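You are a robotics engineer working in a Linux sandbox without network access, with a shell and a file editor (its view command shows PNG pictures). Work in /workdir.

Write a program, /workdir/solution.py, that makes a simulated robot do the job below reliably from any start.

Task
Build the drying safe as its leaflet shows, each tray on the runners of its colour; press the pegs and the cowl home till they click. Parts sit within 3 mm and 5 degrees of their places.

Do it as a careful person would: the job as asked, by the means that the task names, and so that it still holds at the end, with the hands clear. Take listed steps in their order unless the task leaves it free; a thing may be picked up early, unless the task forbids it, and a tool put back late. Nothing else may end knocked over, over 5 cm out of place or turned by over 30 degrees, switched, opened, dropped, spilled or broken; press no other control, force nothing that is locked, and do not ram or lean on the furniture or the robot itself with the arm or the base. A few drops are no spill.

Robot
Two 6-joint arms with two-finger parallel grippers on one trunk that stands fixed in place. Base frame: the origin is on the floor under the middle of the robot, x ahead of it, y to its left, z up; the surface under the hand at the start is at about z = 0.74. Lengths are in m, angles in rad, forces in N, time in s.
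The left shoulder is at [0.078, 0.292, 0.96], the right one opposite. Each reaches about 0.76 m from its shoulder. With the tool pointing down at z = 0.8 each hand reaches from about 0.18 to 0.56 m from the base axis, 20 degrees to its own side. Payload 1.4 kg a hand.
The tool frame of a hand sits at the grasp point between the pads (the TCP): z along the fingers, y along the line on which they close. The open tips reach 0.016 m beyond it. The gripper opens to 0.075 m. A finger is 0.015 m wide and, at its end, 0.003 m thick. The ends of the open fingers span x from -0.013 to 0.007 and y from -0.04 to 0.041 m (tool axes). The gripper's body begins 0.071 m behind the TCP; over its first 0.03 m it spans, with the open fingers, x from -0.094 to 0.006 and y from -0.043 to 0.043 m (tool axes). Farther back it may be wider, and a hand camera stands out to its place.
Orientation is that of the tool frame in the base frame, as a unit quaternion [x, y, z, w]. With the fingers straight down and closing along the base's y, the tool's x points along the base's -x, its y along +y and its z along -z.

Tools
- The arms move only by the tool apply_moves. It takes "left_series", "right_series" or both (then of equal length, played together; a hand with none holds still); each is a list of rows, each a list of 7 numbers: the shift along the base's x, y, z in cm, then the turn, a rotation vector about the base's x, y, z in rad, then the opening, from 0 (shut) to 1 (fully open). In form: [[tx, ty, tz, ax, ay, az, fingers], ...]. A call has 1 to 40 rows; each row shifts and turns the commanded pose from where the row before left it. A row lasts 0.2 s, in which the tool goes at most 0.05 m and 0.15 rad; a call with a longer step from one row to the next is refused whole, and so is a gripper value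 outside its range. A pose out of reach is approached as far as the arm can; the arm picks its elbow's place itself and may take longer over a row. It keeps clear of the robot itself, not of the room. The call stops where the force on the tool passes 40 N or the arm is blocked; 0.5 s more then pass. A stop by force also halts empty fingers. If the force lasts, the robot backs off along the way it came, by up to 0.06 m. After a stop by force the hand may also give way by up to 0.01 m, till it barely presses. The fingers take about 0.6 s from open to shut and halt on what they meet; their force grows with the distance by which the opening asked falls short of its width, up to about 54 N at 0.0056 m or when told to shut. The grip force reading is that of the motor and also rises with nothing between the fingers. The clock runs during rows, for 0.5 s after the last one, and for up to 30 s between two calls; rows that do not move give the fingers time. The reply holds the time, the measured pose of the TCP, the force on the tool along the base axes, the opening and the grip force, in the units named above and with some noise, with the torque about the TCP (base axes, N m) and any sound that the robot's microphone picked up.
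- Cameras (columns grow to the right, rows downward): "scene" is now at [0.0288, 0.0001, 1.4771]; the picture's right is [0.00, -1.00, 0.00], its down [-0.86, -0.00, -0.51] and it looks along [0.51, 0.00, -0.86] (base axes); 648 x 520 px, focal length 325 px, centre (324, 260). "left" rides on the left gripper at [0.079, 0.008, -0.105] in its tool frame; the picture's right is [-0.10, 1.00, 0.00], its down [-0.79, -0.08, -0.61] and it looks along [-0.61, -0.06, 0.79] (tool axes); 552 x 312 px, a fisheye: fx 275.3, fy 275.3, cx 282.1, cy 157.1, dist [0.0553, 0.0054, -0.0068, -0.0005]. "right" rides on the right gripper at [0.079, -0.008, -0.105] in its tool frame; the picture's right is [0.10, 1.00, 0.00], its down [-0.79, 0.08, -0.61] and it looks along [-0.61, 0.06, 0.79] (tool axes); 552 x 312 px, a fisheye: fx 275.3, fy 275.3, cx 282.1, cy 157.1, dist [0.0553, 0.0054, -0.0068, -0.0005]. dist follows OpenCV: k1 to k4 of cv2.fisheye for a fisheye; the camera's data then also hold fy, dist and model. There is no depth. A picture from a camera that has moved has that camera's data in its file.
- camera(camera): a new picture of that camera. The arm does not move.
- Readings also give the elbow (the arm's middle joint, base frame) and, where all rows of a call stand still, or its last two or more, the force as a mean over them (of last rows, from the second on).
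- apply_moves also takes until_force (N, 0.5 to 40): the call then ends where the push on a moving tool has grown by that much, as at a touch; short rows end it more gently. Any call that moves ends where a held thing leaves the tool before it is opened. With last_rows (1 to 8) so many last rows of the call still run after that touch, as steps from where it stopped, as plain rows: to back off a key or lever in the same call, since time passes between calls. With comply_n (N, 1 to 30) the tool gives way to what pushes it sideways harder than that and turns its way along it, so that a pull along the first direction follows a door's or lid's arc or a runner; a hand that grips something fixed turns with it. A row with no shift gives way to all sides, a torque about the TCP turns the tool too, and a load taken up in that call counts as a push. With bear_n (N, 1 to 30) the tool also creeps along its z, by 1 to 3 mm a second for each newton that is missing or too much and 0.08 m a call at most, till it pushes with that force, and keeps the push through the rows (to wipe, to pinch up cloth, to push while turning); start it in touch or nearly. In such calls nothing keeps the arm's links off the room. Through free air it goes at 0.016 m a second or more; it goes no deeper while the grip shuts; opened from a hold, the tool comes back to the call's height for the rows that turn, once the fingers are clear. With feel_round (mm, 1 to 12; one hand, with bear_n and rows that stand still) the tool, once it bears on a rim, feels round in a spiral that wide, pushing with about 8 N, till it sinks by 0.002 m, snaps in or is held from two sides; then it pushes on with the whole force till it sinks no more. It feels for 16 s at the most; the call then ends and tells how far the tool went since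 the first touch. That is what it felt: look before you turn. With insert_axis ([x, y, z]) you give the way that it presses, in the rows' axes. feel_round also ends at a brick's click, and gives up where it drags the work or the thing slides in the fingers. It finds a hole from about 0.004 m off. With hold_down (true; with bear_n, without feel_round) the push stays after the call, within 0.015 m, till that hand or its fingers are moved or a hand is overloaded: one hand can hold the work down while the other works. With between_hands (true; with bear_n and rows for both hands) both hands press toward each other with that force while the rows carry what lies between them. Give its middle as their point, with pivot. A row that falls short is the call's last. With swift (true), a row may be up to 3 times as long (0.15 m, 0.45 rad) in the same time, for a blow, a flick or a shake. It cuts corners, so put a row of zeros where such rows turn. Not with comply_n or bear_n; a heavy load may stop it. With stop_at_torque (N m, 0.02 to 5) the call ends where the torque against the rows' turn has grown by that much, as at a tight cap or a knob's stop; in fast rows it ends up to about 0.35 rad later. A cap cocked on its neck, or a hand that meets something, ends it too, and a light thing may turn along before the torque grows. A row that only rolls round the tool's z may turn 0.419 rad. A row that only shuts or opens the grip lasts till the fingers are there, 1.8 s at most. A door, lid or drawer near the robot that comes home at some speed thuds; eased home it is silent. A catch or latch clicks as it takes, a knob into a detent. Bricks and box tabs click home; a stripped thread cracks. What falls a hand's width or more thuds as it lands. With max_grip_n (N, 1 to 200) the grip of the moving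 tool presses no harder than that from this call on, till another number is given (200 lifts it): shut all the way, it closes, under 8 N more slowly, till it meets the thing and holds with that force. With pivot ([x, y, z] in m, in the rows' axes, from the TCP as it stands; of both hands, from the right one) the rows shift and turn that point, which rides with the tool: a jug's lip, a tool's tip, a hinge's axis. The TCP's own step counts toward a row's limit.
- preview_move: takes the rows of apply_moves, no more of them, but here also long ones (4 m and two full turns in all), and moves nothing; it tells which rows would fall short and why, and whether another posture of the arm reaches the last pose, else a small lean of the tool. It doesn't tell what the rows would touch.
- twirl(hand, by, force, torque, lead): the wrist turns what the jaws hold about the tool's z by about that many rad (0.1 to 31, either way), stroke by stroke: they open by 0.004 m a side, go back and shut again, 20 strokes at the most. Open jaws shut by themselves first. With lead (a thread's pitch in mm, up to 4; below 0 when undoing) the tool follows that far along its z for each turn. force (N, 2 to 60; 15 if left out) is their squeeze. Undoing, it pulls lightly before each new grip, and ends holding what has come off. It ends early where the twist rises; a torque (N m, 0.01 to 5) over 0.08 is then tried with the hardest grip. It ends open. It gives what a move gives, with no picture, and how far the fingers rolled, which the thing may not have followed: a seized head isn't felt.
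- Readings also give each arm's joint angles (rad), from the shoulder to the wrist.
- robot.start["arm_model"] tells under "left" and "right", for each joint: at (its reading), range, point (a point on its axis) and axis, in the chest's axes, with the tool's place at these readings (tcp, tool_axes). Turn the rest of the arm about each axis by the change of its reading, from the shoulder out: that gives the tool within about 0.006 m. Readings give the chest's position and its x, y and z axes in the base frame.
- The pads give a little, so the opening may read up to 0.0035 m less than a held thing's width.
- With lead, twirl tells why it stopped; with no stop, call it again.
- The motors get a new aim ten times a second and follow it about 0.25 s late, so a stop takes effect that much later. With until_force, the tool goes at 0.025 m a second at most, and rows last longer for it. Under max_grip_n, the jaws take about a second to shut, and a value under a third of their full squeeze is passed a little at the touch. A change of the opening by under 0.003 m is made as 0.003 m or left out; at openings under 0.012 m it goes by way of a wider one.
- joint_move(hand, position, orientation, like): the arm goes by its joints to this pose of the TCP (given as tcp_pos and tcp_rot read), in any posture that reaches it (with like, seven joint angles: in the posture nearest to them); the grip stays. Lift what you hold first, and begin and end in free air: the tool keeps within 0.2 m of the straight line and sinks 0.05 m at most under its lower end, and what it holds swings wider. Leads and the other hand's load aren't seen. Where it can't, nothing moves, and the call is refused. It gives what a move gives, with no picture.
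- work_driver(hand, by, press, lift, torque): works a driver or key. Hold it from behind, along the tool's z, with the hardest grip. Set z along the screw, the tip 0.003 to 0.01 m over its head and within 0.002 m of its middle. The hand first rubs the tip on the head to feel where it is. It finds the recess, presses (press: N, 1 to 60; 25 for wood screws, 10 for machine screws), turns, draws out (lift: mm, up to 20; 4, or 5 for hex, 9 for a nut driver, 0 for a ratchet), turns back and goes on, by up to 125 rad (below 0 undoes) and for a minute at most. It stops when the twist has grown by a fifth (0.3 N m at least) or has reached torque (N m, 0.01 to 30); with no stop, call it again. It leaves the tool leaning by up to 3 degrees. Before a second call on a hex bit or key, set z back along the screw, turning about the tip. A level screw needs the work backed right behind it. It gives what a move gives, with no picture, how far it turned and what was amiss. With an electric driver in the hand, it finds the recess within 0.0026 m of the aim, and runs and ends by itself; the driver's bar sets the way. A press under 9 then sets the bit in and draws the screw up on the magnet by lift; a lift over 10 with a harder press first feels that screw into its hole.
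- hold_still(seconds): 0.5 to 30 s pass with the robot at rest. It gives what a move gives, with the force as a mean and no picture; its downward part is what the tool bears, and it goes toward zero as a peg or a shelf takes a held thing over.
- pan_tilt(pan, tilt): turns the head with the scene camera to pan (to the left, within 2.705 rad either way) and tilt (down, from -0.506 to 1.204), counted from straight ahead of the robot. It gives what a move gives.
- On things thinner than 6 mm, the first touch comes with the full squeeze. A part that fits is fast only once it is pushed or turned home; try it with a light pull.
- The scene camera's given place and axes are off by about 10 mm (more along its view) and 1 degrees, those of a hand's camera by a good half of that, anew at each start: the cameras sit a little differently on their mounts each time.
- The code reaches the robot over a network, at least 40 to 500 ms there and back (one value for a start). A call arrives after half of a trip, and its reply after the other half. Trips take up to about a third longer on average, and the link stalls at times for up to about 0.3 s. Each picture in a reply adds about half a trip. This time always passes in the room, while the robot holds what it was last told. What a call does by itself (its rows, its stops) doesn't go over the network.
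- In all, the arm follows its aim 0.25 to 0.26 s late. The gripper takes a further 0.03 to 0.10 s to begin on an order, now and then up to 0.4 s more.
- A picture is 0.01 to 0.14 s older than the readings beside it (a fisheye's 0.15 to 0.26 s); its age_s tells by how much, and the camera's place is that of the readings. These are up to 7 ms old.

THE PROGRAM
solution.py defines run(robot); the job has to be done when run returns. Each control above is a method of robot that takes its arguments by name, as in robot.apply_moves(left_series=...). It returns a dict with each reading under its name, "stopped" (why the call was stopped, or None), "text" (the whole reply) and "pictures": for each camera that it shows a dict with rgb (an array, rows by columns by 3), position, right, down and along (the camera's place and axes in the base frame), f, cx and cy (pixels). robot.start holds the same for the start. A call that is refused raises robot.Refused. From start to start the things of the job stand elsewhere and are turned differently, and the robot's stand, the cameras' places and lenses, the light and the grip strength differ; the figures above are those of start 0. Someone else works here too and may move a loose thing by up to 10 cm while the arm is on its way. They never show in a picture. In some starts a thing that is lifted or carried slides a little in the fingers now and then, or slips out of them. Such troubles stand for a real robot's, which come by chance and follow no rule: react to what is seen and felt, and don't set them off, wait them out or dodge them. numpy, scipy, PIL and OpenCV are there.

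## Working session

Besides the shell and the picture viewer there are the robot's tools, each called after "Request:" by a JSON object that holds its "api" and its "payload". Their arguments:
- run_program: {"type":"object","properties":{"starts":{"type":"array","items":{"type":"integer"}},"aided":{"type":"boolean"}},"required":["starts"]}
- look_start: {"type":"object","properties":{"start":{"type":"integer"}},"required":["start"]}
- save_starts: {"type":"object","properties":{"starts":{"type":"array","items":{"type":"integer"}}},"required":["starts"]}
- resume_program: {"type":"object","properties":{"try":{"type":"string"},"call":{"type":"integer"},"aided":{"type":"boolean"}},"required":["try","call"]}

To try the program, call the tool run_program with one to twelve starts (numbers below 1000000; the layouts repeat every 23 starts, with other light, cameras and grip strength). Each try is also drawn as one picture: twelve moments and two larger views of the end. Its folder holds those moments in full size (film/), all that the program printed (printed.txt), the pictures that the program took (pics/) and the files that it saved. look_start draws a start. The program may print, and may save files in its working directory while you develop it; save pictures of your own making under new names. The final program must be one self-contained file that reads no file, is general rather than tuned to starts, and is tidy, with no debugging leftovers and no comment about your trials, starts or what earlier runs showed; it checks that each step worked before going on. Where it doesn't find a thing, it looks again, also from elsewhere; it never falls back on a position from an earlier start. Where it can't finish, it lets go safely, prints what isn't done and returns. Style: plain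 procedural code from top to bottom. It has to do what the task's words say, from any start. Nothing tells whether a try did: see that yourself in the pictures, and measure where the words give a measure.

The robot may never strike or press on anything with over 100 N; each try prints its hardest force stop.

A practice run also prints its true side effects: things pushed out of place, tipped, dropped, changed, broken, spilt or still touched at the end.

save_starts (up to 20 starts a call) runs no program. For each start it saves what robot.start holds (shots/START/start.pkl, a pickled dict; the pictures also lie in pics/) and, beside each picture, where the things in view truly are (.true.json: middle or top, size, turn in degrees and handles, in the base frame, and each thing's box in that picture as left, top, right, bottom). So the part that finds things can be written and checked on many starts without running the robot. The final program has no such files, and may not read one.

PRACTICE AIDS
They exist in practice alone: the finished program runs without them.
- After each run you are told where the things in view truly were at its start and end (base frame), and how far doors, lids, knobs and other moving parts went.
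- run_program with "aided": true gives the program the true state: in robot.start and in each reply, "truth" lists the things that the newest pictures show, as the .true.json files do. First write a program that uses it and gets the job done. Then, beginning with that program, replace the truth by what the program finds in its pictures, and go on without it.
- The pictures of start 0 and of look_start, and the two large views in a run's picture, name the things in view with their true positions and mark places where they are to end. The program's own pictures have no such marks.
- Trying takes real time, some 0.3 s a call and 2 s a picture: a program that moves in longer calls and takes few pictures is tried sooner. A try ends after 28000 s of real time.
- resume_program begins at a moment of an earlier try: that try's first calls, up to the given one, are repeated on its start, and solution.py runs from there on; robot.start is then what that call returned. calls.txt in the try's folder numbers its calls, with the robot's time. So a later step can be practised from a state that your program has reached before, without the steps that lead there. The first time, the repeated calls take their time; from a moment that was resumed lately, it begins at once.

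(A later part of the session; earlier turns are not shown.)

Request:
{"api": "run_program", "payload": {"starts": [73,74,75,76,77,78,79,80,81,82,83,84]}}

```text
start 73: the program ran to its end; ended at 779 s after 421 calls; force stops 0; side effects: none; picture: runs/039_start73/film.png
truly, at the start (base frame, m): mesh screen middle [0.554, -0.227, 0.799], turned -13.0 degrees; mesh screen middle [0.546, -0.262, 0.799], turned -13.0 degrees; mesh screen middle [0.537, -0.297, 0.799], turned -13.0 degrees; mesh screen middle [0.529, -0.332, 0.799], turned -13.0 degrees; root drying tray middle [0.501, 0.134, 0.751], turned -86.0 degrees; leaf drying tray middle [0.354, 0.299, 0.751], turned -100.0 degrees; flower drying tray middle [0.358, 0.128, 0.751], turned -87.0 degrees; safe roof middle [0.36, -0.275, 0.757], turned -81.0 degrees; roof peg middle [0.472, 0.334, 0.76], turned -58.0 degrees; roof peg middle [0.498, 0.293, 0.76], turned -58.0 degrees; vent cowl middle [0.663, 0.225, 0.755], turned -123.0 degrees; hopper lid middle [0.412, 0.515, 0.749], turned -90.0 degrees; mill crank middle [0.347, 0.613, 0.753], turned -82.0 degrees; ring burr middle [0.462, 0.595, 0.748], turned -90.0 degrees; spacer ring middle [0.512, 0.505, 0.744], turned -90.0 degrees; peg block middle [0.485, 0.313, 0.751], turned -58.0 degrees
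truly, at the end (base frame, m): mesh screen middle [0.528, -0.116, 0.803], turned 0.0 degrees; mesh screen middle [0.461, -0.049, 0.803], turned 90.0 degrees; root drying tray middle [0.528, -0.05, 0.775], turned -90.0 degrees; leaf drying tray middle [0.528, -0.05, 0.805], turned -90.0 degrees; flower drying tray middle [0.528, -0.051, 0.835], turned -90.0 degrees; safe roof middle [0.528, -0.05, 0.871], turned -90.0 degrees; roof peg middle [0.595, 0.017, 0.86], turned -81.0 degrees; roof peg middle [0.46, -0.118, 0.86], turned -83.0 degrees; vent cowl middle [0.528, -0.05, 0.893], turned -138.0 degrees; peg block middle [0.486, 0.313, 0.751], turned -58.0 degrees; hopper lid middle [0.412, 0.515, 0.749], turned -90.0 degrees; spacer ring middle [0.512, 0.505, 0.744], turned -90.0 degrees; mill crank middle [0.347, 0.613, 0.753], turned -82.0 degrees; screen stand middle [0.541, -0.28, 0.758], turned -103.0 degrees; ring burr middle [0.462, 0.595, 0.748], turned -90.0 degrees; burr spindle middle [0.572, 0.585, 0.794], turned -90.0 degrees
Not done: []

start 74: the program ran to its end; ended at 813 s after 470 calls; force stops 0; side effects: none; picture: runs/039_start74/film.png
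truly, at the start (base frame, m): mesh screen middle [0.54, -0.192, 0.799], turned 2.0 degrees; mesh screen middle [0.542, -0.228, 0.799], turned 2.0 degrees; mesh screen middle [0.543, -0.264, 0.799], turned 2.0 degrees; mesh screen middle [0.544, -0.3, 0.799], turned 2.0 degrees; root drying tray middle [0.537, 0.136, 0.751], turned -96.0 degrees; leaf drying tray middle [0.379, 0.266, 0.751], turned -96.0 degrees; flower drying tray middle [0.346, 0.066, 0.751], turned -83.0 degrees; safe roof middle [0.364, -0.276, 0.757], turned -105.0 degrees; roof peg middle [0.493, 0.341, 0.76], turned -93.0 degrees; roof peg middle [0.491, 0.293, 0.76], turned -93.0 degrees; vent cowl middle [0.652, 0.263, 0.755], turned -104.0 degrees; peg block middle [0.492, 0.317, 0.751], turned -93.0 degrees; top board middle [0.537, -0.62, 0.76], turned 0.0 degrees; screen stand middle [0.542, -0.246, 0.758], turned -88.0 degrees; hopper lid middle [0.412, 0.515, 0.749], turned -90.0 degrees
truly, at the end (base frame, m): mesh screen middle [0.527, -0.117, 0.803], turned 0.0 degrees; mesh screen middle [0.461, -0.05, 0.803], turned 90.0 degrees; root drying tray middle [0.528, -0.05, 0.775], turned -90.0 degrees; leaf drying tray middle [0.528, -0.051, 0.805], turned -90.0 degrees; flower drying tray middle [0.528, -0.051, 0.835], turned -90.0 degrees; safe roof middle [0.526, -0.05, 0.871], turned -90.0 degrees; roof peg middle [0.46, -0.118, 0.86], turned -130.0 degrees; roof peg middle [0.595, 0.017, 0.86], turned -109.0 degrees; vent cowl middle [0.526, -0.05, 0.893], turned -142.0 degrees; hopper lid middle [0.412, 0.515, 0.749], turned -90.0 degrees; peg block middle [0.492, 0.316, 0.751], turned -92.0 degrees; spacer ring middle [0.512, 0.505, 0.744], turned -90.0 degrees; mill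 crank middle [0.347, 0.613, 0.753], turned -82.0 degrees; screen stand middle [0.542, -0.246, 0.758], turned -88.0 degrees; ring burr middle [0.462, 0.595, 0.748], turned -90.0 degrees; burr spindle middle [0.572, 0.585, 0.794], turned -90.0 degrees
Not done: []

start 75: the program ran to its end; ended at 767 s after 479 calls; force stops 0; side effects: none; picture: runs/039_start75/film.png
truly, at the start (base frame, m): mesh screen middle [0.543, -0.272, 0.799], turned 13.0 degrees; mesh screen middle [0.55, -0.307, 0.799], turned 13.0 degrees; mesh screen middle [0.558, -0.342, 0.799], turned 13.0 degrees; mesh screen middle [0.566, -0.377, 0.799], turned 13.0 degrees; root drying tray middle [0.546, 0.155, 0.751], turned -82.0 degrees; leaf drying tray middle [0.372, 0.33, 0.751], turned -103.0 degrees; flower drying tray middle [0.35, 0.158, 0.751], turned -74.0 degrees; safe roof middle [0.382, -0.237, 0.757], turned -90.0 degrees; roof peg middle [0.504, 0.312, 0.76], turned -93.0 degrees; roof peg middle [0.501, 0.264, 0.76], turned -93.0 degrees; vent cowl middle [0.619, 0.282, 0.755], turned -65.0 degrees; hopper lid middle [0.412, 0.515, 0.749], turned -90.0 degrees; mill crank middle [0.346, 0.613, 0.753], turned -82.0 degrees; ring burr middle [0.462, 0.595, 0.748], turned -90.0 degrees; spacer ring middle [0.512, 0.505, 0.744], turned -90.0 degrees; screen stand middle [0.554, -0.325, 0.758], turned -77.0 degrees
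truly, at the end (base frame, m): mesh screen middle [0.528, -0.116, 0.803], turned 0.0 degrees; mesh screen middle [0.461, -0.051, 0.803], turned 90.0 degrees; root drying tray middle [0.528, -0.05, 0.775], turned -90.0 degrees; leaf drying tray middle [0.528, -0.05, 0.805], turned -90.0 degrees; flower drying tray middle [0.528, -0.051, 0.835], turned -90.0 degrees; safe roof middle [0.527, -0.05, 0.871], turned -90.0 degrees; roof peg middle [0.46, -0.117, 0.86], turned -129.0 degrees; roof peg middle [0.594, 0.018, 0.86], turned -104.0 degrees; vent cowl middle [0.527, -0.05, 0.893], turned -84.0 degrees; hopper lid middle [0.412, 0.515, 0.749], turned -90.0 degrees; peg block middle [0.503, 0.288, 0.751], turned -93.0 degrees; mill crank middle [0.346, 0.613, 0.753], turned -82.0 degrees; screen stand middle [0.554, -0.325, 0.758], turned -77.0 degrees; spacer ring middle [0.512, 0.505, 0.744], turned -90.0 degrees; ring burr middle [0.462, 0.595, 0.748], turned -90.0 degrees; burr spindle middle [0.572, 0.585, 0.794], turned -90.0 degrees
Not done: []

start 76: the program ran to its end; ended at 898 s after 514 calls; force stops 0; side effects: none; picture: runs/039_start76/film.png
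truly, at the start (base frame, m): mesh screen middle [0.573, -0.27, 0.799], turned -25.0 degrees; mesh screen middle [0.558, -0.303, 0.799], turned -25.0 degrees; mesh screen middle [0.543, -0.335, 0.799], turned -25.0 degrees; mesh screen middle [0.528, -0.368, 0.799], turned -25.0 degrees; root drying tray middle [0.544, 0.128, 0.751], turned -103.0 degrees; leaf drying tray middle [0.363, 0.335, 0.751], turned -91.0 degrees; flower drying tray middle [0.388, 0.191, 0.751], turned -86.0 degrees; safe roof middle [0.369, -0.264, 0.757], turned -94.0 degrees; roof peg middle [0.513, 0.295, 0.76], turned -100.0 degrees; roof peg middle [0.504, 0.248, 0.76], turned -100.0 degrees; vent cowl middle [0.639, 0.266, 0.755], turned -66.0 degrees; hopper lid middle [0.412, 0.515, 0.749], turned -90.0 degrees; mill crank middle [0.347, 0.613, 0.753], turned -82.0 degrees; ring burr middle [0.462, 0.595, 0.748], turned -90.0 degrees; spacer ring middle [0.512, 0.505, 0.744], turned -90.0 degrees; screen stand middle [0.55, -0.319, 0.758], turned -115.0 degrees
truly, at the end (base frame, m): mesh screen middle [0.527, -0.116, 0.803], turned 0.0 degrees; mesh screen middle [0.461, -0.05, 0.804], turned 90.0 degrees; root drying tray middle [0.528, -0.051, 0.775], turned -90.0 degrees; leaf drying tray middle [0.528, -0.049, 0.805], turned -90.0 degrees; flower drying tray middle [0.528, -0.05, 0.835], turned -90.0 degrees; safe roof middle [0.527, -0.05, 0.871], turned -90.0 degrees; roof peg middle [0.459, -0.118, 0.86], turned -128.0 degrees; roof peg middle [0.594, 0.017, 0.86], turned -111.0 degrees; vent cowl middle [0.527, -0.05, 0.893], turned -85.0 degrees; hopper lid middle [0.412, 0.515, 0.749], turned -90.0 degrees; peg block middle [0.508, 0.272, 0.751], turned -100.0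 degrees; screen stand middle [0.55, -0.319, 0.758], turned -115.0 degrees; spacer ring middle [0.512, 0.505, 0.744], turned -90.0 degrees; mill crank middle [0.347, 0.613, 0.753], turned -82.0 degrees; ring burr middle [0.462, 0.595, 0.748], turned -90.0 degrees; burr spindle middle [0.572, 0.585, 0.794], turned -90.0 degrees
Not done: []

start 77: the program ran to its end; ended at 744 s after 479 calls; force stops 0; side effects: none; picture: runs/039_start77/film.png
truly, at the start (base frame, m): mesh screen middle [0.554, -0.276, 0.799], turned 1.0 degrees; mesh screen middle [0.554, -0.312, 0.799], turned 1.0 degrees; mesh screen middle [0.555, -0.348, 0.799], turned 1.0 degrees; mesh screen middle [0.555, -0.384, 0.799], turned 1.0 degrees; root drying tray middle [0.501, 0.122, 0.751], turned -82.0 degrees; leaf drying tray middle [0.338, 0.27, 0.751], turned -82.0 degrees; flower drying tray middle [0.325, 0.053, 0.751], turned -92.0 degrees; safe roof middle [0.372, -0.272, 0.757], turned -97.0 degrees; roof peg middle [0.492, 0.342, 0.76], turned -121.0 degrees; roof peg middle [0.467, 0.301, 0.76], turned -121.0 degrees; vent cowl middle [0.665, 0.183, 0.755], turned -80.0 degrees; peg block middle [0.479, 0.321, 0.751], turned -121.0 degrees; top board middle [0.537, -0.62, 0.76], turned 0.0 degrees; screen stand middle [0.555, -0.33, 0.758], turned -89.0 degrees; corrugated card middle [0.537, -0.706, 0.756], turned 0.0 degrees
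truly, at the end (base frame, m): mesh screen middle [0.528, -0.116, 0.803], turned 0.0 degrees; mesh screen middle [0.461, -0.05, 0.804], turned 90.0 degrees; root drying tray middle [0.528, -0.05, 0.775], turned -90.0 degrees; leaf drying tray middle [0.527, -0.05, 0.805], turned -90.0 degrees; flower drying tray middle [0.528, -0.05, 0.835], turned -90.0 degrees; safe roof middle [0.526, -0.049, 0.871], turned -90.0 degrees; roof peg middle [0.46, -0.118, 0.86], turned -162.0 degrees; roof peg middle [0.594, 0.017, 0.861], turned -131.0 degrees; vent cowl middle [0.526, -0.049, 0.893], turned -92.0 degrees; peg block middle [0.479, 0.32, 0.751], turned -121.0 degrees; hopper lid middle [0.412, 0.515, 0.749], turned -90.0 degrees; spacer ring middle [0.512, 0.505, 0.744], turned -90.0 degrees; screen stand middle [0.555, -0.33, 0.758], turned -89.0 degrees; mill crank middle [0.347, 0.613, 0.753], turned -82.0 degrees; ring burr middle [0.462, 0.595, 0.748], turned -90.0 degrees; burr spindle middle [0.572, 0.585, 0.794], turned -90.0 degrees
Not done: []

start 78: the program ran to its end; ended at 732 s after 470 calls; force stops 1, the hardest at 40 N; side effects: none; picture: runs/039_start78/film.png
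truly, at the start (base frame, m): mesh screen middle [0.542, -0.268, 0.799], turned 2.0 degrees; mesh screen middle [0.544, -0.304, 0.799], turned 2.0 degrees; mesh screen middle [0.546, -0.34, 0.799], turned 2.0 degrees; mesh screen middle [0.547, -0.376, 0.799], turned 2.0 degrees; root drying tray middle [0.574, 0.107, 0.751], turned -102.0 degrees; leaf drying tray middle [0.379, 0.327, 0.751], turned -73.0 degrees; flower drying tray middle [0.398, 0.093, 0.751], turned -72.0 degrees; safe roof middle [0.358, -0.252, 0.757], turned -88.0 degrees; roof peg middle [0.514, 0.296, 0.76], turned -81.0 degrees; roof peg middle [0.521, 0.248, 0.76], turned -81.0 degrees; vent cowl middle [0.657, 0.273, 0.755], turned -99.0 degrees; hopper lid middle [0.412, 0.515, 0.749], turned -90.0 degrees; mill crank middle [0.347, 0.613, 0.753], turned -82.0 degrees; ring burr middle [0.462, 0.595, 0.748], turned -90.0 degrees; spacer ring middle [0.512, 0.505, 0.744], turned -90.0 degrees; top board middle [0.537, -0.62, 0.76], turned 0.0 degrees
truly, at the end (base frame, m): mesh screen middle [0.527, -0.116, 0.804], turned 0.0 degrees; mesh screen middle [0.461, -0.051, 0.803], turned 90.0 degrees; root drying tray middle [0.528, -0.05, 0.775], turned -90.0 degrees; leaf drying tray middle [0.527, -0.051, 0.805], turned -90.0 degrees; flower drying tray middle [0.528, -0.05, 0.835], turned -90.0 degrees; safe roof middle [0.527, -0.05, 0.871], turned -90.0 degrees; roof peg middle [0.595, 0.017, 0.86], turned -96.0 degrees; roof peg middle [0.459, -0.118, 0.86], turned -103.0 degrees; vent cowl middle [0.527, -0.05, 0.893], turned -120.0 degrees; hopper lid middle [0.412, 0.515, 0.749], turned -90.0 degrees; peg block middle [0.517, 0.272, 0.751], turned -83.0 degrees; screen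 stand middle [0.545, -0.322, 0.758], turned -87.0 degrees; spacer ring middle [0.512, 0.505, 0.744], turned -90.0 degrees; mill crank middle [0.347, 0.613, 0.753], turned -82.0 degrees; ring burr middle [0.462, 0.595, 0.748], turned -90.0 degrees; burr spindle middle [0.572, 0.585, 0.794], turned -90.0 degrees
Not done: []

start 79: the program ran to its end; ended at 821 s after 446 calls; force stops 0; side effects: none; picture: runs/039_start79/film.png
truly, at the start (base frame, m): mesh screen middle [0.542, -0.244, 0.799], turned 3.0 degrees; mesh screen middle [0.543, -0.28, 0.799], turned 3.0 degrees; mesh screen middle [0.545, -0.316, 0.799], turned 3.0 degrees; mesh screen middle [0.547, -0.352, 0.799], turned 3.0 degrees; root drying tray middle [0.519, 0.132, 0.751], turned -113.0 degrees; leaf drying tray middle [0.356, 0.305, 0.751], turned -77.0 degrees; flower drying tray middle [0.344, 0.022, 0.751], turned -97.0 degrees; safe roof middle [0.358, -0.239, 0.757], turned -89.0 degrees; roof peg middle [0.502, 0.307, 0.76], turned -116.0 degrees; roof peg middle [0.481, 0.264, 0.76], turned -116.0 degrees; vent cowl middle [0.644, 0.213, 0.755], turned -114.0 degrees; hopper lid middle [0.412, 0.515, 0.749], turned -90.0 degrees; mill crank middle [0.347, 0.613, 0.753], turned -82.0 degrees; ring burr middle [0.462, 0.595, 0.748], turned -90.0 degrees; spacer ring middle [0.512, 0.505, 0.744], turned -90.0 degrees; peg block middle [0.491, 0.285, 0.751], turned -116.0 degrees
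truly, at the end (base frame, m): mesh screen middle [0.527, -0.116, 0.803], turned 0.0 degrees; mesh screen middle [0.461, -0.05, 0.804], turned 90.0 degrees; root drying tray middle [0.528, -0.05, 0.775], turned -90.0 degrees; leaf drying tray middle [0.528, -0.05, 0.805], turned -90.0 degrees; flower drying tray middle [0.528, -0.05, 0.835], turned -90.0 degrees; safe roof middle [0.526, -0.049, 0.871], turned -90.0 degrees; roof peg middle [0.459, -0.118, 0.86], turned -138.0 degrees; roof peg middle [0.595, 0.017, 0.86], turned -125.0 degrees; vent cowl middle [0.526, -0.049, 0.893], turned -127.0 degrees; hopper lid middle [0.412, 0.515, 0.749], turned -90.0 degrees; peg block middle [0.492, 0.287, 0.751], turned -115.0 degrees; screen stand middle [0.544, -0.298, 0.758], turned -87.0 degrees; spacer ring middle [0.512, 0.505, 0.744], turned -90.0 degrees; mill crank middle [0.347, 0.613, 0.753], turned -82.0 degrees; ring burr middle [0.462, 0.595, 0.748], turned -90.0 degrees; burr spindle middle [0.572, 0.585, 0.794], turned -90.0 degrees
Not done: []

start 80: the program ran to its end; ended at 833 s after 463 calls; force stops 0; side effects: none; picture: runs/039_start80/film.png
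truly, at the start (base frame, m): mesh screen middle [0.539, -0.251, 0.799], turned 13.0 degrees; mesh screen middle [0.547, -0.286, 0.799], turned 13.0 degrees; mesh screen middle [0.555, -0.321, 0.799], turned 13.0 degrees; mesh screen middle [0.563, -0.356, 0.799], turned 13.0 degrees; root drying tray middle [0.524, 0.152, 0.751], turned -74.0 degrees; leaf drying tray middle [0.355, 0.321, 0.751], turned -91.0 degrees; flower drying tray middle [0.349, 0.079, 0.751], turned -91.0 degrees; safe roof middle [0.347, -0.232, 0.757], turned -91.0 degrees; roof peg middle [0.501, 0.312, 0.76], turned -88.0 degrees; roof peg middle [0.503, 0.264, 0.76], turned -88.0 degrees; vent cowl middle [0.582, 0.303, 0.755], turned -112.0 degrees; hopper lid middle [0.412, 0.515, 0.749], turned -90.0 degrees; mill crank middle [0.347, 0.613, 0.753], turned -82.0 degrees; ring burr middle [0.462, 0.595, 0.748], turned -90.0 degrees; spacer ring middle [0.512, 0.505, 0.744], turned -90.0 degrees; top board middle [0.537, -0.62, 0.76], turned 0.0 degrees
truly, at the end (base frame, m): mesh screen middle [0.528, -0.117, 0.803], turned 0.0 degrees; mesh screen middle [0.461, -0.051, 0.803], turned 90.0 degrees; root drying tray middle [0.528, -0.051, 0.775], turned -90.0 degrees; leaf drying tray middle [0.528, -0.05, 0.805], turned -90.0 degrees; flower drying tray middle [0.528, -0.051, 0.835], turned -90.0 degrees; safe roof middle [0.526, -0.049, 0.871], turned -90.0 degrees; roof peg middle [0.594, 0.017, 0.86], turned -106.0 degrees; roof peg middle [0.459, -0.118, 0.86], turned -108.0 degrees; vent cowl middle [0.526, -0.049, 0.893], turned -134.0 degrees; hopper lid middle [0.412, 0.515, 0.749], turned -90.0 degrees; peg block middle [0.502, 0.288, 0.751], turned -88.0 degrees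; spacer ring middle [0.512, 0.505, 0.744], turned -90.0 degrees; screen stand middle [0.551, -0.304, 0.758], turned -77.0 degrees; mill crank middle [0.347, 0.613, 0.753], turned -82.0 degrees; ring burr middle [0.462, 0.595, 0.748], turned -90.0 degrees; burr spindle middle [0.572, 0.585, 0.794], turned -90.0 degrees
Not done: []

start 81: the program ran to its end; ended at 917 s after 502 calls; force stops 0; side effects: none; picture: runs/039_start81/film.png
truly, at the start (base frame, m): mesh screen middle [0.572, -0.266, 0.799], turned -1.0 degrees; mesh screen middle [0.572, -0.302, 0.799], turned -1.0 degrees; mesh screen middle [0.571, -0.338, 0.799], turned -1.0 degrees; mesh screen middle [0.57, -0.374, 0.799], turned -1.0 degrees; root drying tray middle [0.496, 0.155, 0.751], turned -93.0 degrees; leaf drying tray middle [0.384, 0.327, 0.751], turned -69.0 degrees; flower drying tray middle [0.356, 0.069, 0.751], turned -94.0 degrees; safe roof middle [0.395, -0.305, 0.757], turned -89.0 degrees; roof peg middle [0.508, 0.309, 0.76], turned -78.0 degrees; roof peg middle [0.518, 0.262, 0.76], turned -78.0 degrees; vent cowl middle [0.707, 0.158, 0.755], turned -112.0 degrees; hopper lid middle [0.412, 0.515, 0.749], turned -90.0 degrees; mill crank middle [0.347, 0.613, 0.753], turned -82.0 degrees; ring burr middle [0.462, 0.595, 0.748], turned -90.0 degrees; spacer ring middle [0.512, 0.505, 0.744], turned -90.0 degrees; peg block middle [0.513, 0.285, 0.751], turned -78.0 degrees
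truly, at the end (base frame, m): mesh screen middle [0.526, -0.116, 0.804], turned 0.0 degrees; mesh screen middle [0.461, -0.05, 0.803], turned 90.0 degrees; root drying tray middle [0.528, -0.051, 0.775], turned -90.0 degrees; leaf drying tray middle [0.528, -0.05, 0.805], turned -90.0 degrees; flower drying tray middle [0.528, -0.051, 0.835], turned -90.0 degrees; safe roof middle [0.527, -0.05, 0.871], turned -90.0 degrees; roof peg middle [0.595, 0.017, 0.86], turned -93.0 degrees; roof peg middle [0.459, -0.118, 0.86], turned -102.0 degrees; vent cowl middle [0.527, -0.05, 0.893], turned -123.0 degrees; hopper lid middle [0.412, 0.515, 0.749], turned -90.0 degrees; peg block middle [0.513, 0.285, 0.751], turned -79.0 degrees; spacer ring middle [0.512, 0.505, 0.744], turned -90.0 degrees; mill crank middle [0.347, 0.613, 0.753], turned -82.0 degrees; screen stand middle [0.571, -0.32, 0.758], turned -91.0 degrees; ring burr middle [0.462, 0.595, 0.748], turned -90.0 degrees; burr spindle middle [0.572, 0.585, 0.794], turned -90.0 degrees
Not done: []

start 82: the program ran to its end; ended at 782 s after 457 calls; force stops 0; side effects: none; picture: runs/039_start82/film.png
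truly, at the start (base frame, m): mesh screen middle [0.581, -0.228, 0.799], turned -32.0 degrees; mesh screen middle [0.562, -0.259, 0.799], turned -32.0 degrees; mesh screen middle [0.543, -0.289, 0.799], turned -32.0 degrees; mesh screen middle [0.524, -0.32, 0.799], turned -32.0 degrees; root drying tray middle [0.548, 0.133, 0.751], turned -88.0 degrees; leaf drying tray middle [0.369, 0.283, 0.751], turned -88.0 degrees; flower drying tray middle [0.354, 0.119, 0.751], turned -77.0 degrees; safe roof middle [0.356, -0.235, 0.757], turned -87.0 degrees; roof peg middle [0.469, 0.301, 0.76], turned -73.0 degrees; roof peg middle [0.483, 0.255, 0.76], turned -73.0 degrees; vent cowl middle [0.684, 0.167, 0.755], turned -75.0 degrees; peg block middle [0.476, 0.278, 0.751], turned -73.0 degrees; top board middle [0.537, -0.62, 0.76], turned 0.0 degrees; screen stand middle [0.553, -0.274, 0.758], turned -122.0 degrees; corrugated card middle [0.537, -0.706, 0.756], turned 0.0 degrees
truly, at the end (base frame, m): mesh screen middle [0.528, -0.116, 0.803], turned 0.0 degrees; mesh screen middle [0.461, -0.05, 0.803], turned 90.0 degrees; root drying tray middle [0.528, -0.051, 0.775], turned -90.0 degrees; leaf drying tray middle [0.528, -0.05, 0.805], turned -90.0 degrees; flower drying tray middle [0.528, -0.051, 0.835], turned -90.0 degrees; safe roof middle [0.528, -0.051, 0.871], turned -90.0 degrees; roof peg middle [0.595, 0.017, 0.86], turned -89.0 degrees; roof peg middle [0.459, -0.118, 0.86], turned -97.0 degrees; vent cowl middle [0.528, -0.051, 0.893], turned -84.0 degrees; hopper lid middle [0.412, 0.515, 0.749], turned -90.0 degrees; peg block middle [0.477, 0.278, 0.751], turned -73.0 degrees; mill crank middle [0.347, 0.613, 0.753], turned -82.0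 degrees; spacer ring middle [0.512, 0.505, 0.744], turned -90.0 degrees; screen stand middle [0.552, -0.274, 0.758], turned -121.0 degrees; ring burr middle [0.462, 0.595, 0.748], turned -90.0 degrees; burr spindle middle [0.572, 0.585, 0.794], turned -90.0 degrees
Not done: []

start 83: the program ran to its end; ended at 646 s after 414 calls; force stops 0; side effects: none; picture: runs/039_start83/film.png
truly, at the start (base frame, m): mesh screen middle [0.528, -0.188, 0.799], turned 0.0 degrees; mesh screen middle [0.527, -0.224, 0.799], turned 0.0 degrees; mesh screen middle [0.527, -0.26, 0.799], turned 0.0 degrees; mesh screen middle [0.527, -0.296, 0.799], turned 0.0 degrees; root drying tray middle [0.565, 0.129, 0.751], turned -89.0 degrees; leaf drying tray middle [0.364, 0.312, 0.751], turned -75.0 degrees; flower drying tray middle [0.35, 0.022, 0.751], turned -119.0 degrees; safe roof middle [0.358, -0.243, 0.757], turned -88.0 degrees; roof peg middle [0.504, 0.304, 0.76], turned -90.0 degrees; roof peg middle [0.504, 0.256, 0.76], turned -90.0 degrees; vent cowl middle [0.598, 0.269, 0.755], turned -92.0 degrees; top board middle [0.537, -0.62, 0.76], turned 0.0 degrees; peg block middle [0.504, 0.28, 0.751], turned -90.0 degrees; screen stand middle [0.527, -0.242, 0.758], turned -90.0 degrees; corrugated card middle [0.537, -0.706, 0.756], turned 0.0 degrees
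truly, at the end (base frame, m): mesh screen middle [0.528, -0.116, 0.804], turned 0.0 degrees; mesh screen middle [0.461, -0.05, 0.803], turned 90.0 degrees; root drying tray middle [0.528, -0.05, 0.775], turned -90.0 degrees; leaf drying tray middle [0.528, -0.05, 0.805], turned -90.0 degrees; flower drying tray middle [0.528, -0.05, 0.835], turned -90.0 degrees; safe roof middle [0.527, -0.05, 0.871], turned -90.0 degrees; roof peg middle [0.46, -0.118, 0.86], turned -118.0 degrees; roof peg middle [0.595, 0.018, 0.86], turned -94.0 degrees; vent cowl middle [0.527, -0.05, 0.893], turned -110.0 degrees; hopper lid middle [0.412, 0.515, 0.749], turned -90.0 degrees; peg block middle [0.504, 0.282, 0.751], turned -90.0 degrees; screen stand middle [0.527, -0.242, 0.758], turned -90.0 degrees; spacer ring middle [0.512, 0.505, 0.744], turned -90.0 degrees; mill crank middle [0.346, 0.613, 0.753], turned -82.0 degrees; ring burr middle [0.462, 0.595, 0.748], turned -90.0 degrees; burr spindle middle [0.572, 0.585, 0.794], turned -90.0 degrees
Not done: []

start 84: the program ran to its end; ended at 836 s after 442 calls; force stops 1, the hardest at 40 N; side effects: none; picture: runs/039_start84/film.png
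truly, at the start (base frame, m): mesh screen middle [0.536, -0.253, 0.799], turned 9.0 degrees; mesh screen middle [0.542, -0.288, 0.799], turned 9.0 degrees; mesh screen middle [0.548, -0.324, 0.799], turned 9.0 degrees; mesh screen middle [0.553, -0.36, 0.799], turned 9.0 degrees; root drying tray middle [0.554, 0.14, 0.751], turned -102.0 degrees; leaf drying tray middle [0.374, 0.336, 0.751], turned -68.0 degrees; flower drying tray middle [0.38, 0.151, 0.751], turned -81.0 degrees; safe roof middle [0.365, -0.308, 0.757], turned -90.0 degrees; roof peg middle [0.497, 0.298, 0.76], turned -65.0 degrees; roof peg middle [0.517, 0.255, 0.76], turned -65.0 degrees; vent cowl middle [0.633, 0.26, 0.755], turned -110.0 degrees; hopper lid middle [0.412, 0.515, 0.749], turned -90.0 degrees; mill crank middle [0.347, 0.613, 0.753], turned -82.0 degrees; ring burr middle [0.462, 0.595, 0.748], turned -90.0 degrees; spacer ring middle [0.512, 0.505, 0.744], turned -90.0 degrees; screen stand middle [0.545, -0.306, 0.758], turned -81.0 degrees
truly, at the end (base frame, m): mesh screen middle [0.526, -0.116, 0.803], turned 0.0 degrees; mesh screen middle [0.461, -0.051, 0.804], turned 90.0 degrees; root drying tray middle [0.528, -0.051, 0.775], turned -90.0 degrees; leaf drying tray middle [0.528, -0.05, 0.805], turned -90.0 degrees; flower drying tray middle [0.528, -0.051, 0.835], turned -90.0 degrees; safe roof middle [0.528, -0.051, 0.871], turned -90.0 degrees; roof peg middle [0.595, 0.017, 0.86], turned -90.0 degrees; roof peg middle [0.459, -0.118, 0.86], turned -87.0 degrees; vent cowl middle [0.528, -0.051, 0.893], turned -150.0 degrees; hopper lid middle [0.412, 0.515, 0.749], turned -90.0 degrees; peg block middle [0.507, 0.277, 0.751], turned -65.0 degrees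; screen stand middle [0.545, -0.306, 0.758], turned -81.0 degrees; spacer ring middle [0.512, 0.505, 0.744], turned -90.0 degrees; mill crank middle [0.347, 0.613, 0.753], turned -82.0 degrees; ring burr middle [0.462, 0.595, 0.748], turned -90.0 degrees; burr spindle middle [0.572, 0.585, 0.794], turned -90.0 degrees
Not done: []
```

```bash
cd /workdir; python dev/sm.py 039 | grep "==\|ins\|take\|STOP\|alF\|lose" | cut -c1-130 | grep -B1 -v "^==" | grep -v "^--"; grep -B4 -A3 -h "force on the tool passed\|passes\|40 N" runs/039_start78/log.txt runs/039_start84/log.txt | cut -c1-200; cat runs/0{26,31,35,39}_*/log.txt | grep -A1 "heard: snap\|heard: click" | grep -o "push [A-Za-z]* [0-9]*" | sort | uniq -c
```

```text
== 039_start75
flower tray  104+50  p40/40 take2 no2 STOP1 travF1 lose1 ins2 spot2 ['stopped in row 5 (left hand): the held thing left the tool; 
roof         324+43  p30/30 take2 no1 lose1 spot2 [ -0.1 0.1 114.8 -0.6 0.1 -0.2]
== 039_start76
flower tray  105+50  p40/40 take2 no8 STOP1 riseF1 lose1 spot3 ['stopped in row 7 (left hand): the held thing left the tool; '] [ 
back screen  251+69  p79 al2 alF1 no2 spot1 [66.2 0.2 14.5 -0.2 -0.4 90. ]
== 039_start77
front screen 266+53  p35 al2 alF1 no1 spot1 [-65.8 -0.1 14.4 -0.5 -0.3 89.8]
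== 039_start80
root tray     26+54  p32/32 take2 no6 STOP1 travF1 lose1 ins2 spot2 ['stopped in row 5 (left hand): the held thing left the tool; 
== 039_start81
back screen  223+67  p79 al2 alF1 spot1 [66.3 0. 14. -0.1 -0.2 90. ]
== 039_start82
root tray     26+52  p40/40 take2 no6 STOP1 riseF1 lose1 spot2 ['stopped in row 6 (left hand): the held thing left the tool; '] [ 
flower tray  112+43  p40/40 take2 no7 spot3 [ 1. -0.6 83.9 -0.1 0.1 -0.1]
[422|625]  =advance 8.8 [ 0.4 -1.2  8.8  0.2 -0.7  0.1]
[423|629]  push True 12 F [-2.   2.4 -3.2] tcp [ 447.8 -111.   886. ] pitch 42.0 op14.4
[424|634]  push True 16 F [ 0.1  0.9 -2.7] tcp [ 446.9 -111.7  885.2] pitch 42.1 op14.4
[425|639]  push True 20 F [0.1 0.6 0.6] tcp [ 446.9 -111.9  884.5] pitch 42.3 op14.4
[426|642]  TEXT ['heard: snap', 'stopped in row 12 (left hand): the force on the tool passed its limit at 40 N (the readings are from after the stop); the commanded pose is now the measured one']
[426|642]  push False 24 F [ 0.2 -0.6  4. ] tcp [ 446.1 -113.   879.1] pitch 42.0 op14.4
[426|642]  let_go left 1. peg
[426|642]    set_grip left 0.023
--
[352|636]  move l  [587.  14. 888.] by [ -0.4   0.1 -15.4] err [ 2.2 -1.  11.9 -0.5 -1.2  0. ] F [-0.5  0.3  4.6] op14.3
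[352|636]  =advance 11.9 [ 3.3 -0.5 11.8 -0.1 -1.3 -0. ]
[353|640]  push True 12 F [ 2.3 -0.7 -1. ] tcp [581.8  24.  887.3] pitch 42.2 op14.3
[354|645]  push True 16 F [ 5.1 -3.  -0.3] tcp [581.1  22.7 886.4] pitch 42.2 op14.3
[355|648]  TEXT ['heard: snap', 'stopped in row 12 (left hand): the force on the tool passed its limit at 40 N (the readings are from after the stop); the commanded pose is now the measured one']
[355|648]  push False 20 F [-0.9  0.1  4.3] tcp [580.3  23.4 880.2] pitch 41.6 op14.3
[355|648]  let_go left 2. peg
[355|648]    set_grip left 0.023
      1 push False 20
      2 push False 24
      2 push False 27
      8 push False 33
     16 push True 12
     41 push True 16
     34 push True 20
     28 push True 24
      8 push True 27
```

```bash
cd /workdir; sed -n '/STEP roof/,/STEP back peg/p' runs/039_start75/log.txt | grep -v "set_grip" | grep -A9 "grasp right" | head -14 | cut -c1-150; cat src/a_geometry.py src/c_edges.py src/e_belief.py
```

```text
[336|519]    grasp right roof
[338|522]      move r  [ 377. -238.  804.] by [ 0.4 -0.1 36.1] err [-4.3 -0.5 -3.  -0.1  0.8  0.1] F [-0.5 -0.3 -1.7] op28.0
[338|522]    =grasp True
[338|522]  =take True
[338|522]  lose right roof
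[340|526]    move r  [ 374. -238.  838.] by [ 0.4 -0.1 36.1] err [ 0.3 -0.1 -0.  -0.  -0.2  0. ] F [-0.4  0.6 -0.7] op61.9
[340|526]  find roof
[341|528]    move r  [ 327. -237.  823.] by [-47.4   1.  -15.6] err [ 0.6  0.1  0.8 -0.1 -0.1 -0.2] F [ 0.2 -0.8 -0.6] op61.9
[342|528]    recognise roof
[342|528]      spot right roof [(0.76, 386.0, -249.0, 0), (0.55, 416.0, -252.0, -10), (0.53, 356.0, -243.0, -5)]
--
[349|536]    grasp right roof
[351|540]      move r  [ 367. -240.  804.] by [ 0.4 -0.1 36.1] err [-3.7 -1.  -2.3 -0.2  0.9 -0.1] F [ 0.1  0.  -2.8] op34.3
[352|540]      see r roof OK q0.66 e9.1 chi0 [ 0.4  0.   0.4 -0.  -0.1  0. ] sd [0.3 0.1 0.2 0.1 0.1 0.1]
import functools
import itertools

import cv2
import numpy as np
from scipy.ndimage import gaussian_filter1d
from scipy.spatial.transform import Rotation

inv = np.linalg.inv
norm = np.linalg.norm
MM = 0.001
DEG = np.pi / 180


# ---------------------------------------------------------------- poses

def turn(vector):
    """Rotation matrix of a rotation vector."""
    return cv2.Rodrigues(np.asarray(vector, float))[0]


def turn_vector(matrix):
    return Rotation.from_matrix(matrix).as_rotvec()


def pose(position=(0, 0, 0), rotation=None):
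    T = np.eye(4)
    T[:3, 3] = position
    if rotation is not None:
        T[:3, :3] = rotation
    return T


def flat(x, y, z, yaw=0.0):
    return pose((x, y, z), turn((0, 0, yaw)))


def yaw_of(T):
    return np.arctan2(T[1, 0] - T[0, 1], T[0, 0] + T[1, 1])


def nudge(T, step):
    """T shifted by step[:3] and turned by step[3:], both in its own axes."""
    return T @ pose(step[:3], turn(step[3:]))


def gap(A, B):
    """The step with which nudge takes A to B."""
    D = inv(A) @ B
    return np.r_[D[:3, 3], turn_vector(D[:3, :3])]


def carry(T, points):
    return np.asarray(points) @ T[:3, :3].T + T[:3, 3]


def unit(v):
    return v / (norm(v, axis=-1, keepdims=True) + 1e-12)


def spread(shift, angle):
    """Covariance of a pose from standard deviations in mm and degrees."""
    return np.diag(np.r_[np.ones(3) * shift * MM, np.ones(3) * angle * DEG] ** 2)


def adjoint(T):
    """Maps a step in the axes of A @ T to the same motion as a step in the axes of A."""
    R, t = T[:3, :3], T[:3, 3]
    return np.block([[R, np.cross(t, R.T).T], [np.zeros((3, 3)), R]])


def recast(cov, T):
    """A covariance in the axes of A as one in the axes of A @ T."""
    return adjoint(inv(T)) @ cov @ adjoint(inv(T)).T


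# ---------------------------------------------------------------- cameras

def project(lens, points):
    """Pixels of points that are given in the camera's axes."""
    x, y, z = points[..., 0], points[..., 1], points[..., 2]
    if lens["dist"] is None:
        scale = lens["f"] / np.maximum(z, 1e-3)
    else:
        r = np.hypot(x, y) + 1e-9
        t = np.minimum(np.arctan2(r, z), 1.45)
        k, t2 = lens["dist"], t * t
        scale = lens["f"] * t * (1 + t2 * (k[0] + t2 * (k[1] + t2 * (k[2] + t2 * k[3])))) / r
    return np.stack([x * scale + lens["cx"], y * scale + lens["cy"]], -1)


def sight_lines(lens, pixels):
    """Unit rays, in the camera's axes, through pixels."""
    x = (pixels[..., 0] - lens["cx"]) / lens["f"]
    y = (pixels[..., 1] - lens["cy"]) / lens["f"]
    if lens["dist"] is None:
        return unit(np.stack([x, y, np.ones_like(x)], -1))
    r = np.hypot(x, y) + 1e-9
    t, k = r.copy(), lens["dist"]
    for _ in range(6):
        t2 = t * t
        t = r / (1 + t2 * (k[0] + t2 * (k[1] + t2 * (k[2] + t2 * k[3]))))
    return np.stack([x / r * np.sin(t), y / r * np.sin(t), np.cos(t)], -1)


def sample(image, pixels):
    """Bilinear values of an image at an (n, m, 2) array of pixels."""
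    return cv2.remap(image, pixels.astype(np.float32), None, cv2.INTER_LINEAR, borderMode=cv2.BORDER_REPLICATE)


def within(image, pixels, margin=0):
    h, w = image.shape[:2]
    u, v = pixels[..., 0], pixels[..., 1]
    return (u >= margin) & (u <= w - 1 - margin) & (v >= margin) & (v <= h - 1 - margin)


def read_picture(picture):
    """A picture with its lens and the camera's pose as given."""
    axes = np.array([picture["right"], picture["down"], picture["along"]], float).T
    rgb = np.asarray(picture["rgb"], np.float32)
    return {"f": picture["f"], "cx": picture["cx"] - 0.5, "cy": picture["cy"] - 0.5, "dist": picture.get("dist"),
            "given": pose(picture["position"], Rotation.from_matrix(axes).as_matrix()),
            "rgb": rgb, "soft": cv2.GaussianBlur(rgb, (0, 0), 0.6)}


# ---------------------------------------------------------------- fitting shapes to pictures

def shape(boxes=(), lathes=(), holes=(), step=2.0):
    """A part made of boxes (x0, x1, y0, y1, z0, z1, paint), upright lathed pieces (x, y, [(z, radius), ...], paint)
    and round holes (x, y, z, radius), all in mm, with points along its edges."""
    blocks = np.array([b[:6] for b in boxes], float).reshape(-1, 3, 2)
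    low, high = blocks.min(2) * MM, blocks.max(2) * MM
    paints = np.array([b[6] for b in boxes], int)
    lathes = [(np.array([x, y]) * MM, np.array(profile, float) * MM, paint) for x, y, profile, paint in lathes]
    eye, points, along, out = np.eye(3), [], [], []
    corners = np.array([(1, 1), (-1, 1), (-1, -1), (1, -1)])
    for lo, hi in zip(low, high):
        for a in range(3):
            b, c = (a + 1) % 3, (a + 2) % 3
            n = max(1, int((hi[a] - lo[a]) / (step * MM)))
            around = corners[:, :1] * eye[b] + corners[:, 1:] * eye[c]
            for sign in around:
                p = (lo + hi) / 2 + sign * (hi - lo) / 2 + np.outer((np.arange(n) + 0.5) / n - 0.5, eye[a]) * (hi - lo)
                probes = (p[:, None] + around * 0.1 * MM)[:, :, None]
                fill = (((probes > low) & (probes < high)).all(-1) * (paints + 1)).max(-1)
                smooth = ((fill == fill[:, [1, 0, 3, 2]]).all(1)) | ((fill == fill[:, [3, 2, 1, 0]]).all(1))
                keep = ~smooth & (fill == 0).any(1)
                points.append(p[keep])
                along.append(np.tile(eye[a], (keep.sum(), 1)))
                out.append(unit((fill[keep] == 0) @ around))
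    circles = [(np.r_[c, z], r) for c, profile, _ in lathes for z, r in profile if r > MM]
    for centre, r in circles + [(np.array(h[:3]) * MM, h[3] * MM) for h in holes]:
        a = np.linspace(0, 2 * np.pi, max(12, int(2 * np.pi * r / (0.7 * step * MM))), endpoint=False)
        radial = np.c_[np.cos(a), np.sin(a), 0 * a]
        points.append(centre + r * radial)
        along.append(np.cross(eye[2], radial))
        out.append(radial + eye[2] * 0.7)
    return {"low": low, "high": high, "paints": paints, "lathes": lathes, "step": step * MM,
            "points": np.vstack(points), "along": np.vstack(along), "out": np.vstack(out)}


def blocked(part, points, eye):
    """Which points have the part between them and the eye; all in the part's axes."""
    ray = eye - points
    hit = np.zeros(len(points), bool)
    if len(part["low"]):
        near, far = 0.0, 1.0
        for a in range(3):
            rate = (1 / np.where(np.abs(ray[:, a]) < 1e-9, 1e-9, ray[:, a]))[:, None]
            t0, t1 = (part["low"][:, a] - points[:, a, None]) * rate, (part["high"][:, a] - points[:, a, None]) * rate
            near, far = np.maximum(near, np.minimum(t0, t1)), np.minimum(far, np.maximum(t0, t1))
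        hit |= (near < far).any(1)
    way = unit(ray)
    for centre, profile, _ in part["lathes"]:
        middle = np.r_[centre, (profile[0, 0] + profile[-1, 0]) / 2]
        size = np.hypot(profile[:, 1].max(), profile[-1, 0] - middle[2])
        t = ((middle - points) * way).sum(1)
        close = np.flatnonzero(norm(points + way * t[:, None] - middle, axis=1) < size)
        t = np.maximum(t[close, None] + np.linspace(-size, size, 50), 0)
        p = points[close, None] + way[close, None] * t[..., None]
        radius = np.interp(p[..., 2], profile[:, 0], profile[:, 1], left=0, right=0)
        hit[close] |= (norm(p[..., :2] - centre, axis=-1) < radius).any(1)
    return hit


def outlines(part, eye):
    """Points, directions and outward directions of the part's edges, with the flanks of its lathed pieces."""
    points, along, out = [part["points"]], [part["along"]], [part["out"]]
    for centre, profile, _ in part["lathes"]:
        d = eye[:2] - centre
        for (z0, r0), (z1, r1) in zip(profile[:-1], profile[1:]):
            if z1 - z0 < 0.5 * MM:
                continue
            slope = (r1 - r0) / (z1 - z0)
            cosine = (r0 + slope * (eye[2] - z0)) / (norm(d) + 1e-9)
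            if abs(cosine) > 0.98:
                continue
            n = max(1, int(np.hypot(z1 - z0, r1 - r0) / (0.6 * part["step"])))
            s = ((np.arange(n) + 0.5) / n)[:, None]
            for side in (-1, 1):
                a = np.arctan2(d[1], d[0]) + side * np.arccos(cosine)
                radial = np.array([np.cos(a), np.sin(a), 0])
                p0, p1 = np.r_[centre, z0] + r0 * radial, np.r_[centre, z1] + r1 * radial
                points.append(p0 + s * (p1 - p0))
                along.append(np.tile(unit(p1 - p0), (n, 1)))
                out.append(np.tile(unit(radial - [0, 0, slope]), (n, 1)))
    return np.vstack(points), np.vstack(along), np.vstack(out)


def seen_edges(view, part, T, others=()):
    """The edge points of a part at pose T (camera's axes) that show in a view, and their directions."""
    eye = inv(T)[:3, 3]
    points, along, out = outlines(part, eye)
    pixels = project(view, carry(T, points))
    keep = within(view["rgb"], pixels, 3) & (carry(T, points)[:, 2] > 0.02)
    keep &= norm(np.cross(along, unit(eye - points)), axis=1) > 0.15
    if "hidden" in view:
        keep[keep] = ~view["hidden"][tuple(np.round(pixels[keep, ::-1]).astype(int).T)]
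    lifted = points + 0.25 * MM * out
    keep[keep] = ~blocked(part, lifted[keep], eye)
    for other, place in others:
        keep[keep] = ~blocked(other, carry(inv(place) @ T, lifted[keep]), inv(place)[:3, 3])
    return points[keep], along[keep]


def edge_geometry(view, T, points, along):
    """Pixels and normals of edge points, and how far each moves along its normal for a step of the pose."""
    p = carry(T, points)
    pixels = project(view, p)
    rate = np.stack([(project(view, p + T[:3, a] * 1e-5) - pixels) * 1e5 for a in range(3)], -1)
    tangent = unit((rate * along[:, None]).sum(-1))
    normals = np.c_[-tangent[:, 1], tangent[:, 0]]
    shift = (rate * normals[..., None]).sum(1)
    return pixels, normals, np.c_[shift, np.cross(points, shift)]


def edge_peaks(view, pixels, normals, reach):
    """Offsets and firmness (0 where there is none) of the picture's edges along each normal, every half pixel."""
    s = np.arange(-2 * reach - 1, 2 * reach + 2) / 2
    lines = pixels[:, None] + normals[:, None] * s[:, None]
    tangent = np.c_[normals[:, 1], -normals[:, 0]][:, None]
    tones = sum(sample(view["soft"], lines + k * tangent) for k in (-1.3, 0, 1.3)) / 3
    change = tones[:, 2:] - tones[:, :-2]
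    grey = change.mean(-1, keepdims=True)
    e = np.sqrt(grey[..., 0] ** 2 + 3 * ((change - grey) ** 2).mean(-1))
    a, b, c = e[:, :-2], e[:, 1:-1], e[:, 2:]
    contrast = b / (tones[:, 2:-2].mean(-1) + 30)
    peak = (b > a) & (b >= c) & (contrast > 0.018) & within(view["rgb"], lines[:, 2:-2], 2)
    offsets = s[2:-2] + peak * 0.25 * (c - a) / np.maximum(2 * b - a - c, 1e-9)
    return offsets, peak * contrast ** 2 / (contrast ** 2 + 0.055 ** 2)


def best_steps(view, T, points, along, cov, rng, count):
    """The likeliest steps from T, found by annealed random search over how well the edges agree."""
    pixels, normals, jac = edge_geometry(view, T, points, along)
    root = np.linalg.cholesky(cov + 1e-14 * np.eye(6))
    moves = jac @ root
    sigma = max(np.sqrt((moves ** 2).sum(1).mean()), 0.5)
    reach = int(np.clip(3.5 * sigma, 5, 45))
    _, firm = edge_peaks(view, pixels, normals, reach)
    first = np.arange(len(points))[:, None] * firm.shape[1]
    values, vectors = np.linalg.eigh(moves.T @ moves / len(points))
    z = np.c_[np.zeros(6), rng.normal(size=(6, 1500))]
    blur = np.clip(sigma / 3, 1.0, 4.0)
    while True:
        table = gaussian_filter1d(firm, 2 * blur, axis=1, mode="constant") * 5 * blur
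        table = np.tanh(table)
        table = (table - gaussian_filter1d(table, 8 * blur, axis=1)).ravel()
        stride = vectors / np.sqrt(values / blur ** 2 + 3)
        for _ in range(3):
            index = np.clip(np.rint(2 * (moves @ z + reach) - 1), 0, firm.shape[1] - 1).astype(int)
            score = table[first + index].sum(0) / np.sqrt(len(points)) - 0.06 * (z ** 2).sum(0)
            z = z[:, np.argsort(-score)]
            kept = []
            left = np.ones(z.shape[1], bool)
            while left.any() and len(kept) < 12:
                kept.append(z[:, np.argmax(left)])
                left &= (values[:, None] * (vectors.T @ (z - kept[-1][:, None])) ** 2).sum(0) > (1.5 * blur) ** 2
            kept = np.array(kept).T
            z = np.c_[kept, np.repeat(kept, 50, 1) + 0.6 * stride @ rng.normal(size=(6, 50 * kept.shape[1]))]
        if blur <= 1.0:
            return (root @ kept[:, :count]).T
        blur = max(1.0, blur / 1.7)


def settle(view, T, points, along, prior, cov):
    """Draws the pose to the nearest edges. Returns it with its information matrix and the matches' firmness."""
    weight = inv(cov + 1e-14 * np.eye(6))
    rows = np.arange(len(points))
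    for width in (2.0, 1.5, 1.2, 0.9, 0.7, 0.7):
        pixels, normals, jac = edge_geometry(view, T, points, along)
        offsets, firm = edge_peaks(view, pixels, normals, 5)
        like = firm * np.exp(-0.5 * (offsets / width) ** 2)
        best = like.argmax(1)
        w, r = like[rows, best], offsets[rows, best]
        info = (jac.T * w) @ jac
        T = nudge(T, np.linalg.solve(info + weight, (jac.T * w) @ r + weight @ gap(T, prior)))
    return T, info, w, r


def fit(view, part, prior, cov, others=()):
    """The pose of a part in the camera's axes, near a prior with this covariance; None if too little of it shows."""
    rng = np.random.default_rng(0)
    points, along = seen_edges(view, part, prior, others)
    if len(points) < 15:
        return None
    some = rng.permutation(len(points))[:450]
    best = None
    for step in best_steps(view, prior, points[some], along[some], cov, rng, 4):
        T, _, w, _ = settle(view, nudge(prior, step), points[some], along[some], prior, cov)
        off = gap(prior, T)
        score = w.sum() / np.sqrt(len(w)) - 0.06 * off @ np.linalg.solve(cov + 1e-14 * np.eye(6), off)
        if best is None or score > best[0]:
            best = score, T
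    points, along = seen_edges(view, part, best[1], others)
    if len(points) < 15:
        return None
    T, info, w, r = settle(view, best[1], points, along, prior, cov)
    return {"pose": T, "info": info, "quality": w.mean(), "count": len(w)}


def bounds(part):
    """Low and high corners of boxes that enclose a part."""
    low = [np.r_[centre - profile[:, 1].max(), profile[0, 0]] for centre, profile, _ in part["lathes"]]
    high = [np.r_[centre + profile[:, 1].max(), profile[-1, 0]] for centre, profile, _ in part["lathes"]]
    return np.array([*part["low"], *low]), np.array([*part["high"], *high])


def joined(part, other, shift):
    """A part together with another one that stands shifted in its axes."""
    both = {key: np.vstack([part[key], other[key] + shift]) for key in ("low", "high", "points")}
    both.update({key: np.vstack([part[key], other[key]]) for key in ("along", "out")})
    lathes = [(centre + shift[:2], profile + [shift[2], 0], paint) for centre, profile, paint in other["lathes"]]
    return {**part, **both, "lathes": part["lathes"] + lathes}


# ---------------------------------------------------------------- what is believed about arms, cameras and things
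#
# One Kalman filter holds every uncertain pose. A link is a pose with its derivative by the filter's state.

def believe(world, name, value, cov):
    """Enters a pose or a vector afresh, independent of all else."""
    if name not in world["slots"]:
        world["slots"][name] = slice(len(world["cov"]), len(world["cov"]) + len(cov))
        world["cov"] = np.pad(world["cov"], (0, len(cov)))
    slot = world["slots"][name]
    world["cov"][slot] = world["cov"][:, slot] = 0
    world["cov"][slot, slot] = cov
    world["values"][name] = value


def suppose(world, name, value, cov):
    """A copy of the belief with one entry made afresh."""
    guess = {**world, "values": dict(world["values"]), "cov": world["cov"].copy()}
    believe(guess, name, value, cov)
    return guess


def loosen(world, name, cov):
    slot = world["slots"][name]
    world["cov"][slot, slot] += cov


def fixed(world, T):
    return T, np.zeros((6, len(world["cov"])))


def linked(world, name):
    T, jac = fixed(world, world["values"][name])
    jac[:, world["slots"][name]] = np.eye(6)
    return T, jac


def chain(*links):
    T, jac = links[0]
    for B, more in links[1:]:
        T, jac = T @ B, adjoint(inv(B)) @ jac + more
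    return T, jac


def backward(link):
    return inv(link[0]), -adjoint(link[0]) @ link[1]


def doubt(world, link):
    return link[1] @ world["cov"] @ link[1].T


def rebase(world, name, link):
    """Makes an entry stand for a link, with all its correlations."""
    slot, rows, own = world["slots"][name], link[1] @ world["cov"], doubt(world, link)
    world["cov"][slot], world["cov"][:, slot] = rows, rows.T
    world["cov"][slot, slot] = own
    world["values"][name] = link[0]


def surprise(world, link, step, noise):
    return step @ np.linalg.solve(doubt(world, link) + noise, step)


def learn(world, link, step, noise):
    """Takes in the measurement that a link lies this step from where it is believed."""
    rows = link[1] @ world["cov"]
    gain = np.linalg.solve(doubt(world, link) + noise, rows).T
    cov = world["cov"] - gain @ rows
    world["cov"] = (cov + cov.T) / 2
    change = gain @ step
    for name, slot in world["slots"].items():
        value = world["values"][name]
        world["values"][name] = nudge(value, change[slot]) if value.ndim == 2 else value + change[slot]


def kind_of(name):
    return name.split()[-1]


def holder_of(world, name):
    """The hand or thing that carries a thing; None if it lies on the bench."""
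    return world["things"].get(name, {}).get("parent")


def link_of(world, name):
    """The link from the base frame to a hand's tool or to a thing; None stands for the base frame itself."""
    if name is None:
        return fixed(world, pose())
    if name in HANDS:
        return tool_link(world, name)
    return chain(link_of(world, holder_of(world, name)), linked(world, name))


def pose_of(world, name):
    return link_of(world, name)[0]


def relative(world, name, other):
    """The link from another thing or hand to this one."""
    return chain(backward(link_of(world, other)), link_of(world, name))


def put(world, name, parent, T, cov):
    """Notes that a thing is at T in its parent's axes; the parent None is the base frame."""
    world["things"].setdefault(name, {})["parent"] = parent
    believe(world, name, T, cov)


def children(world, parent):
    return [name for name, thing in world["things"].items() if thing["parent"] == parent]
```

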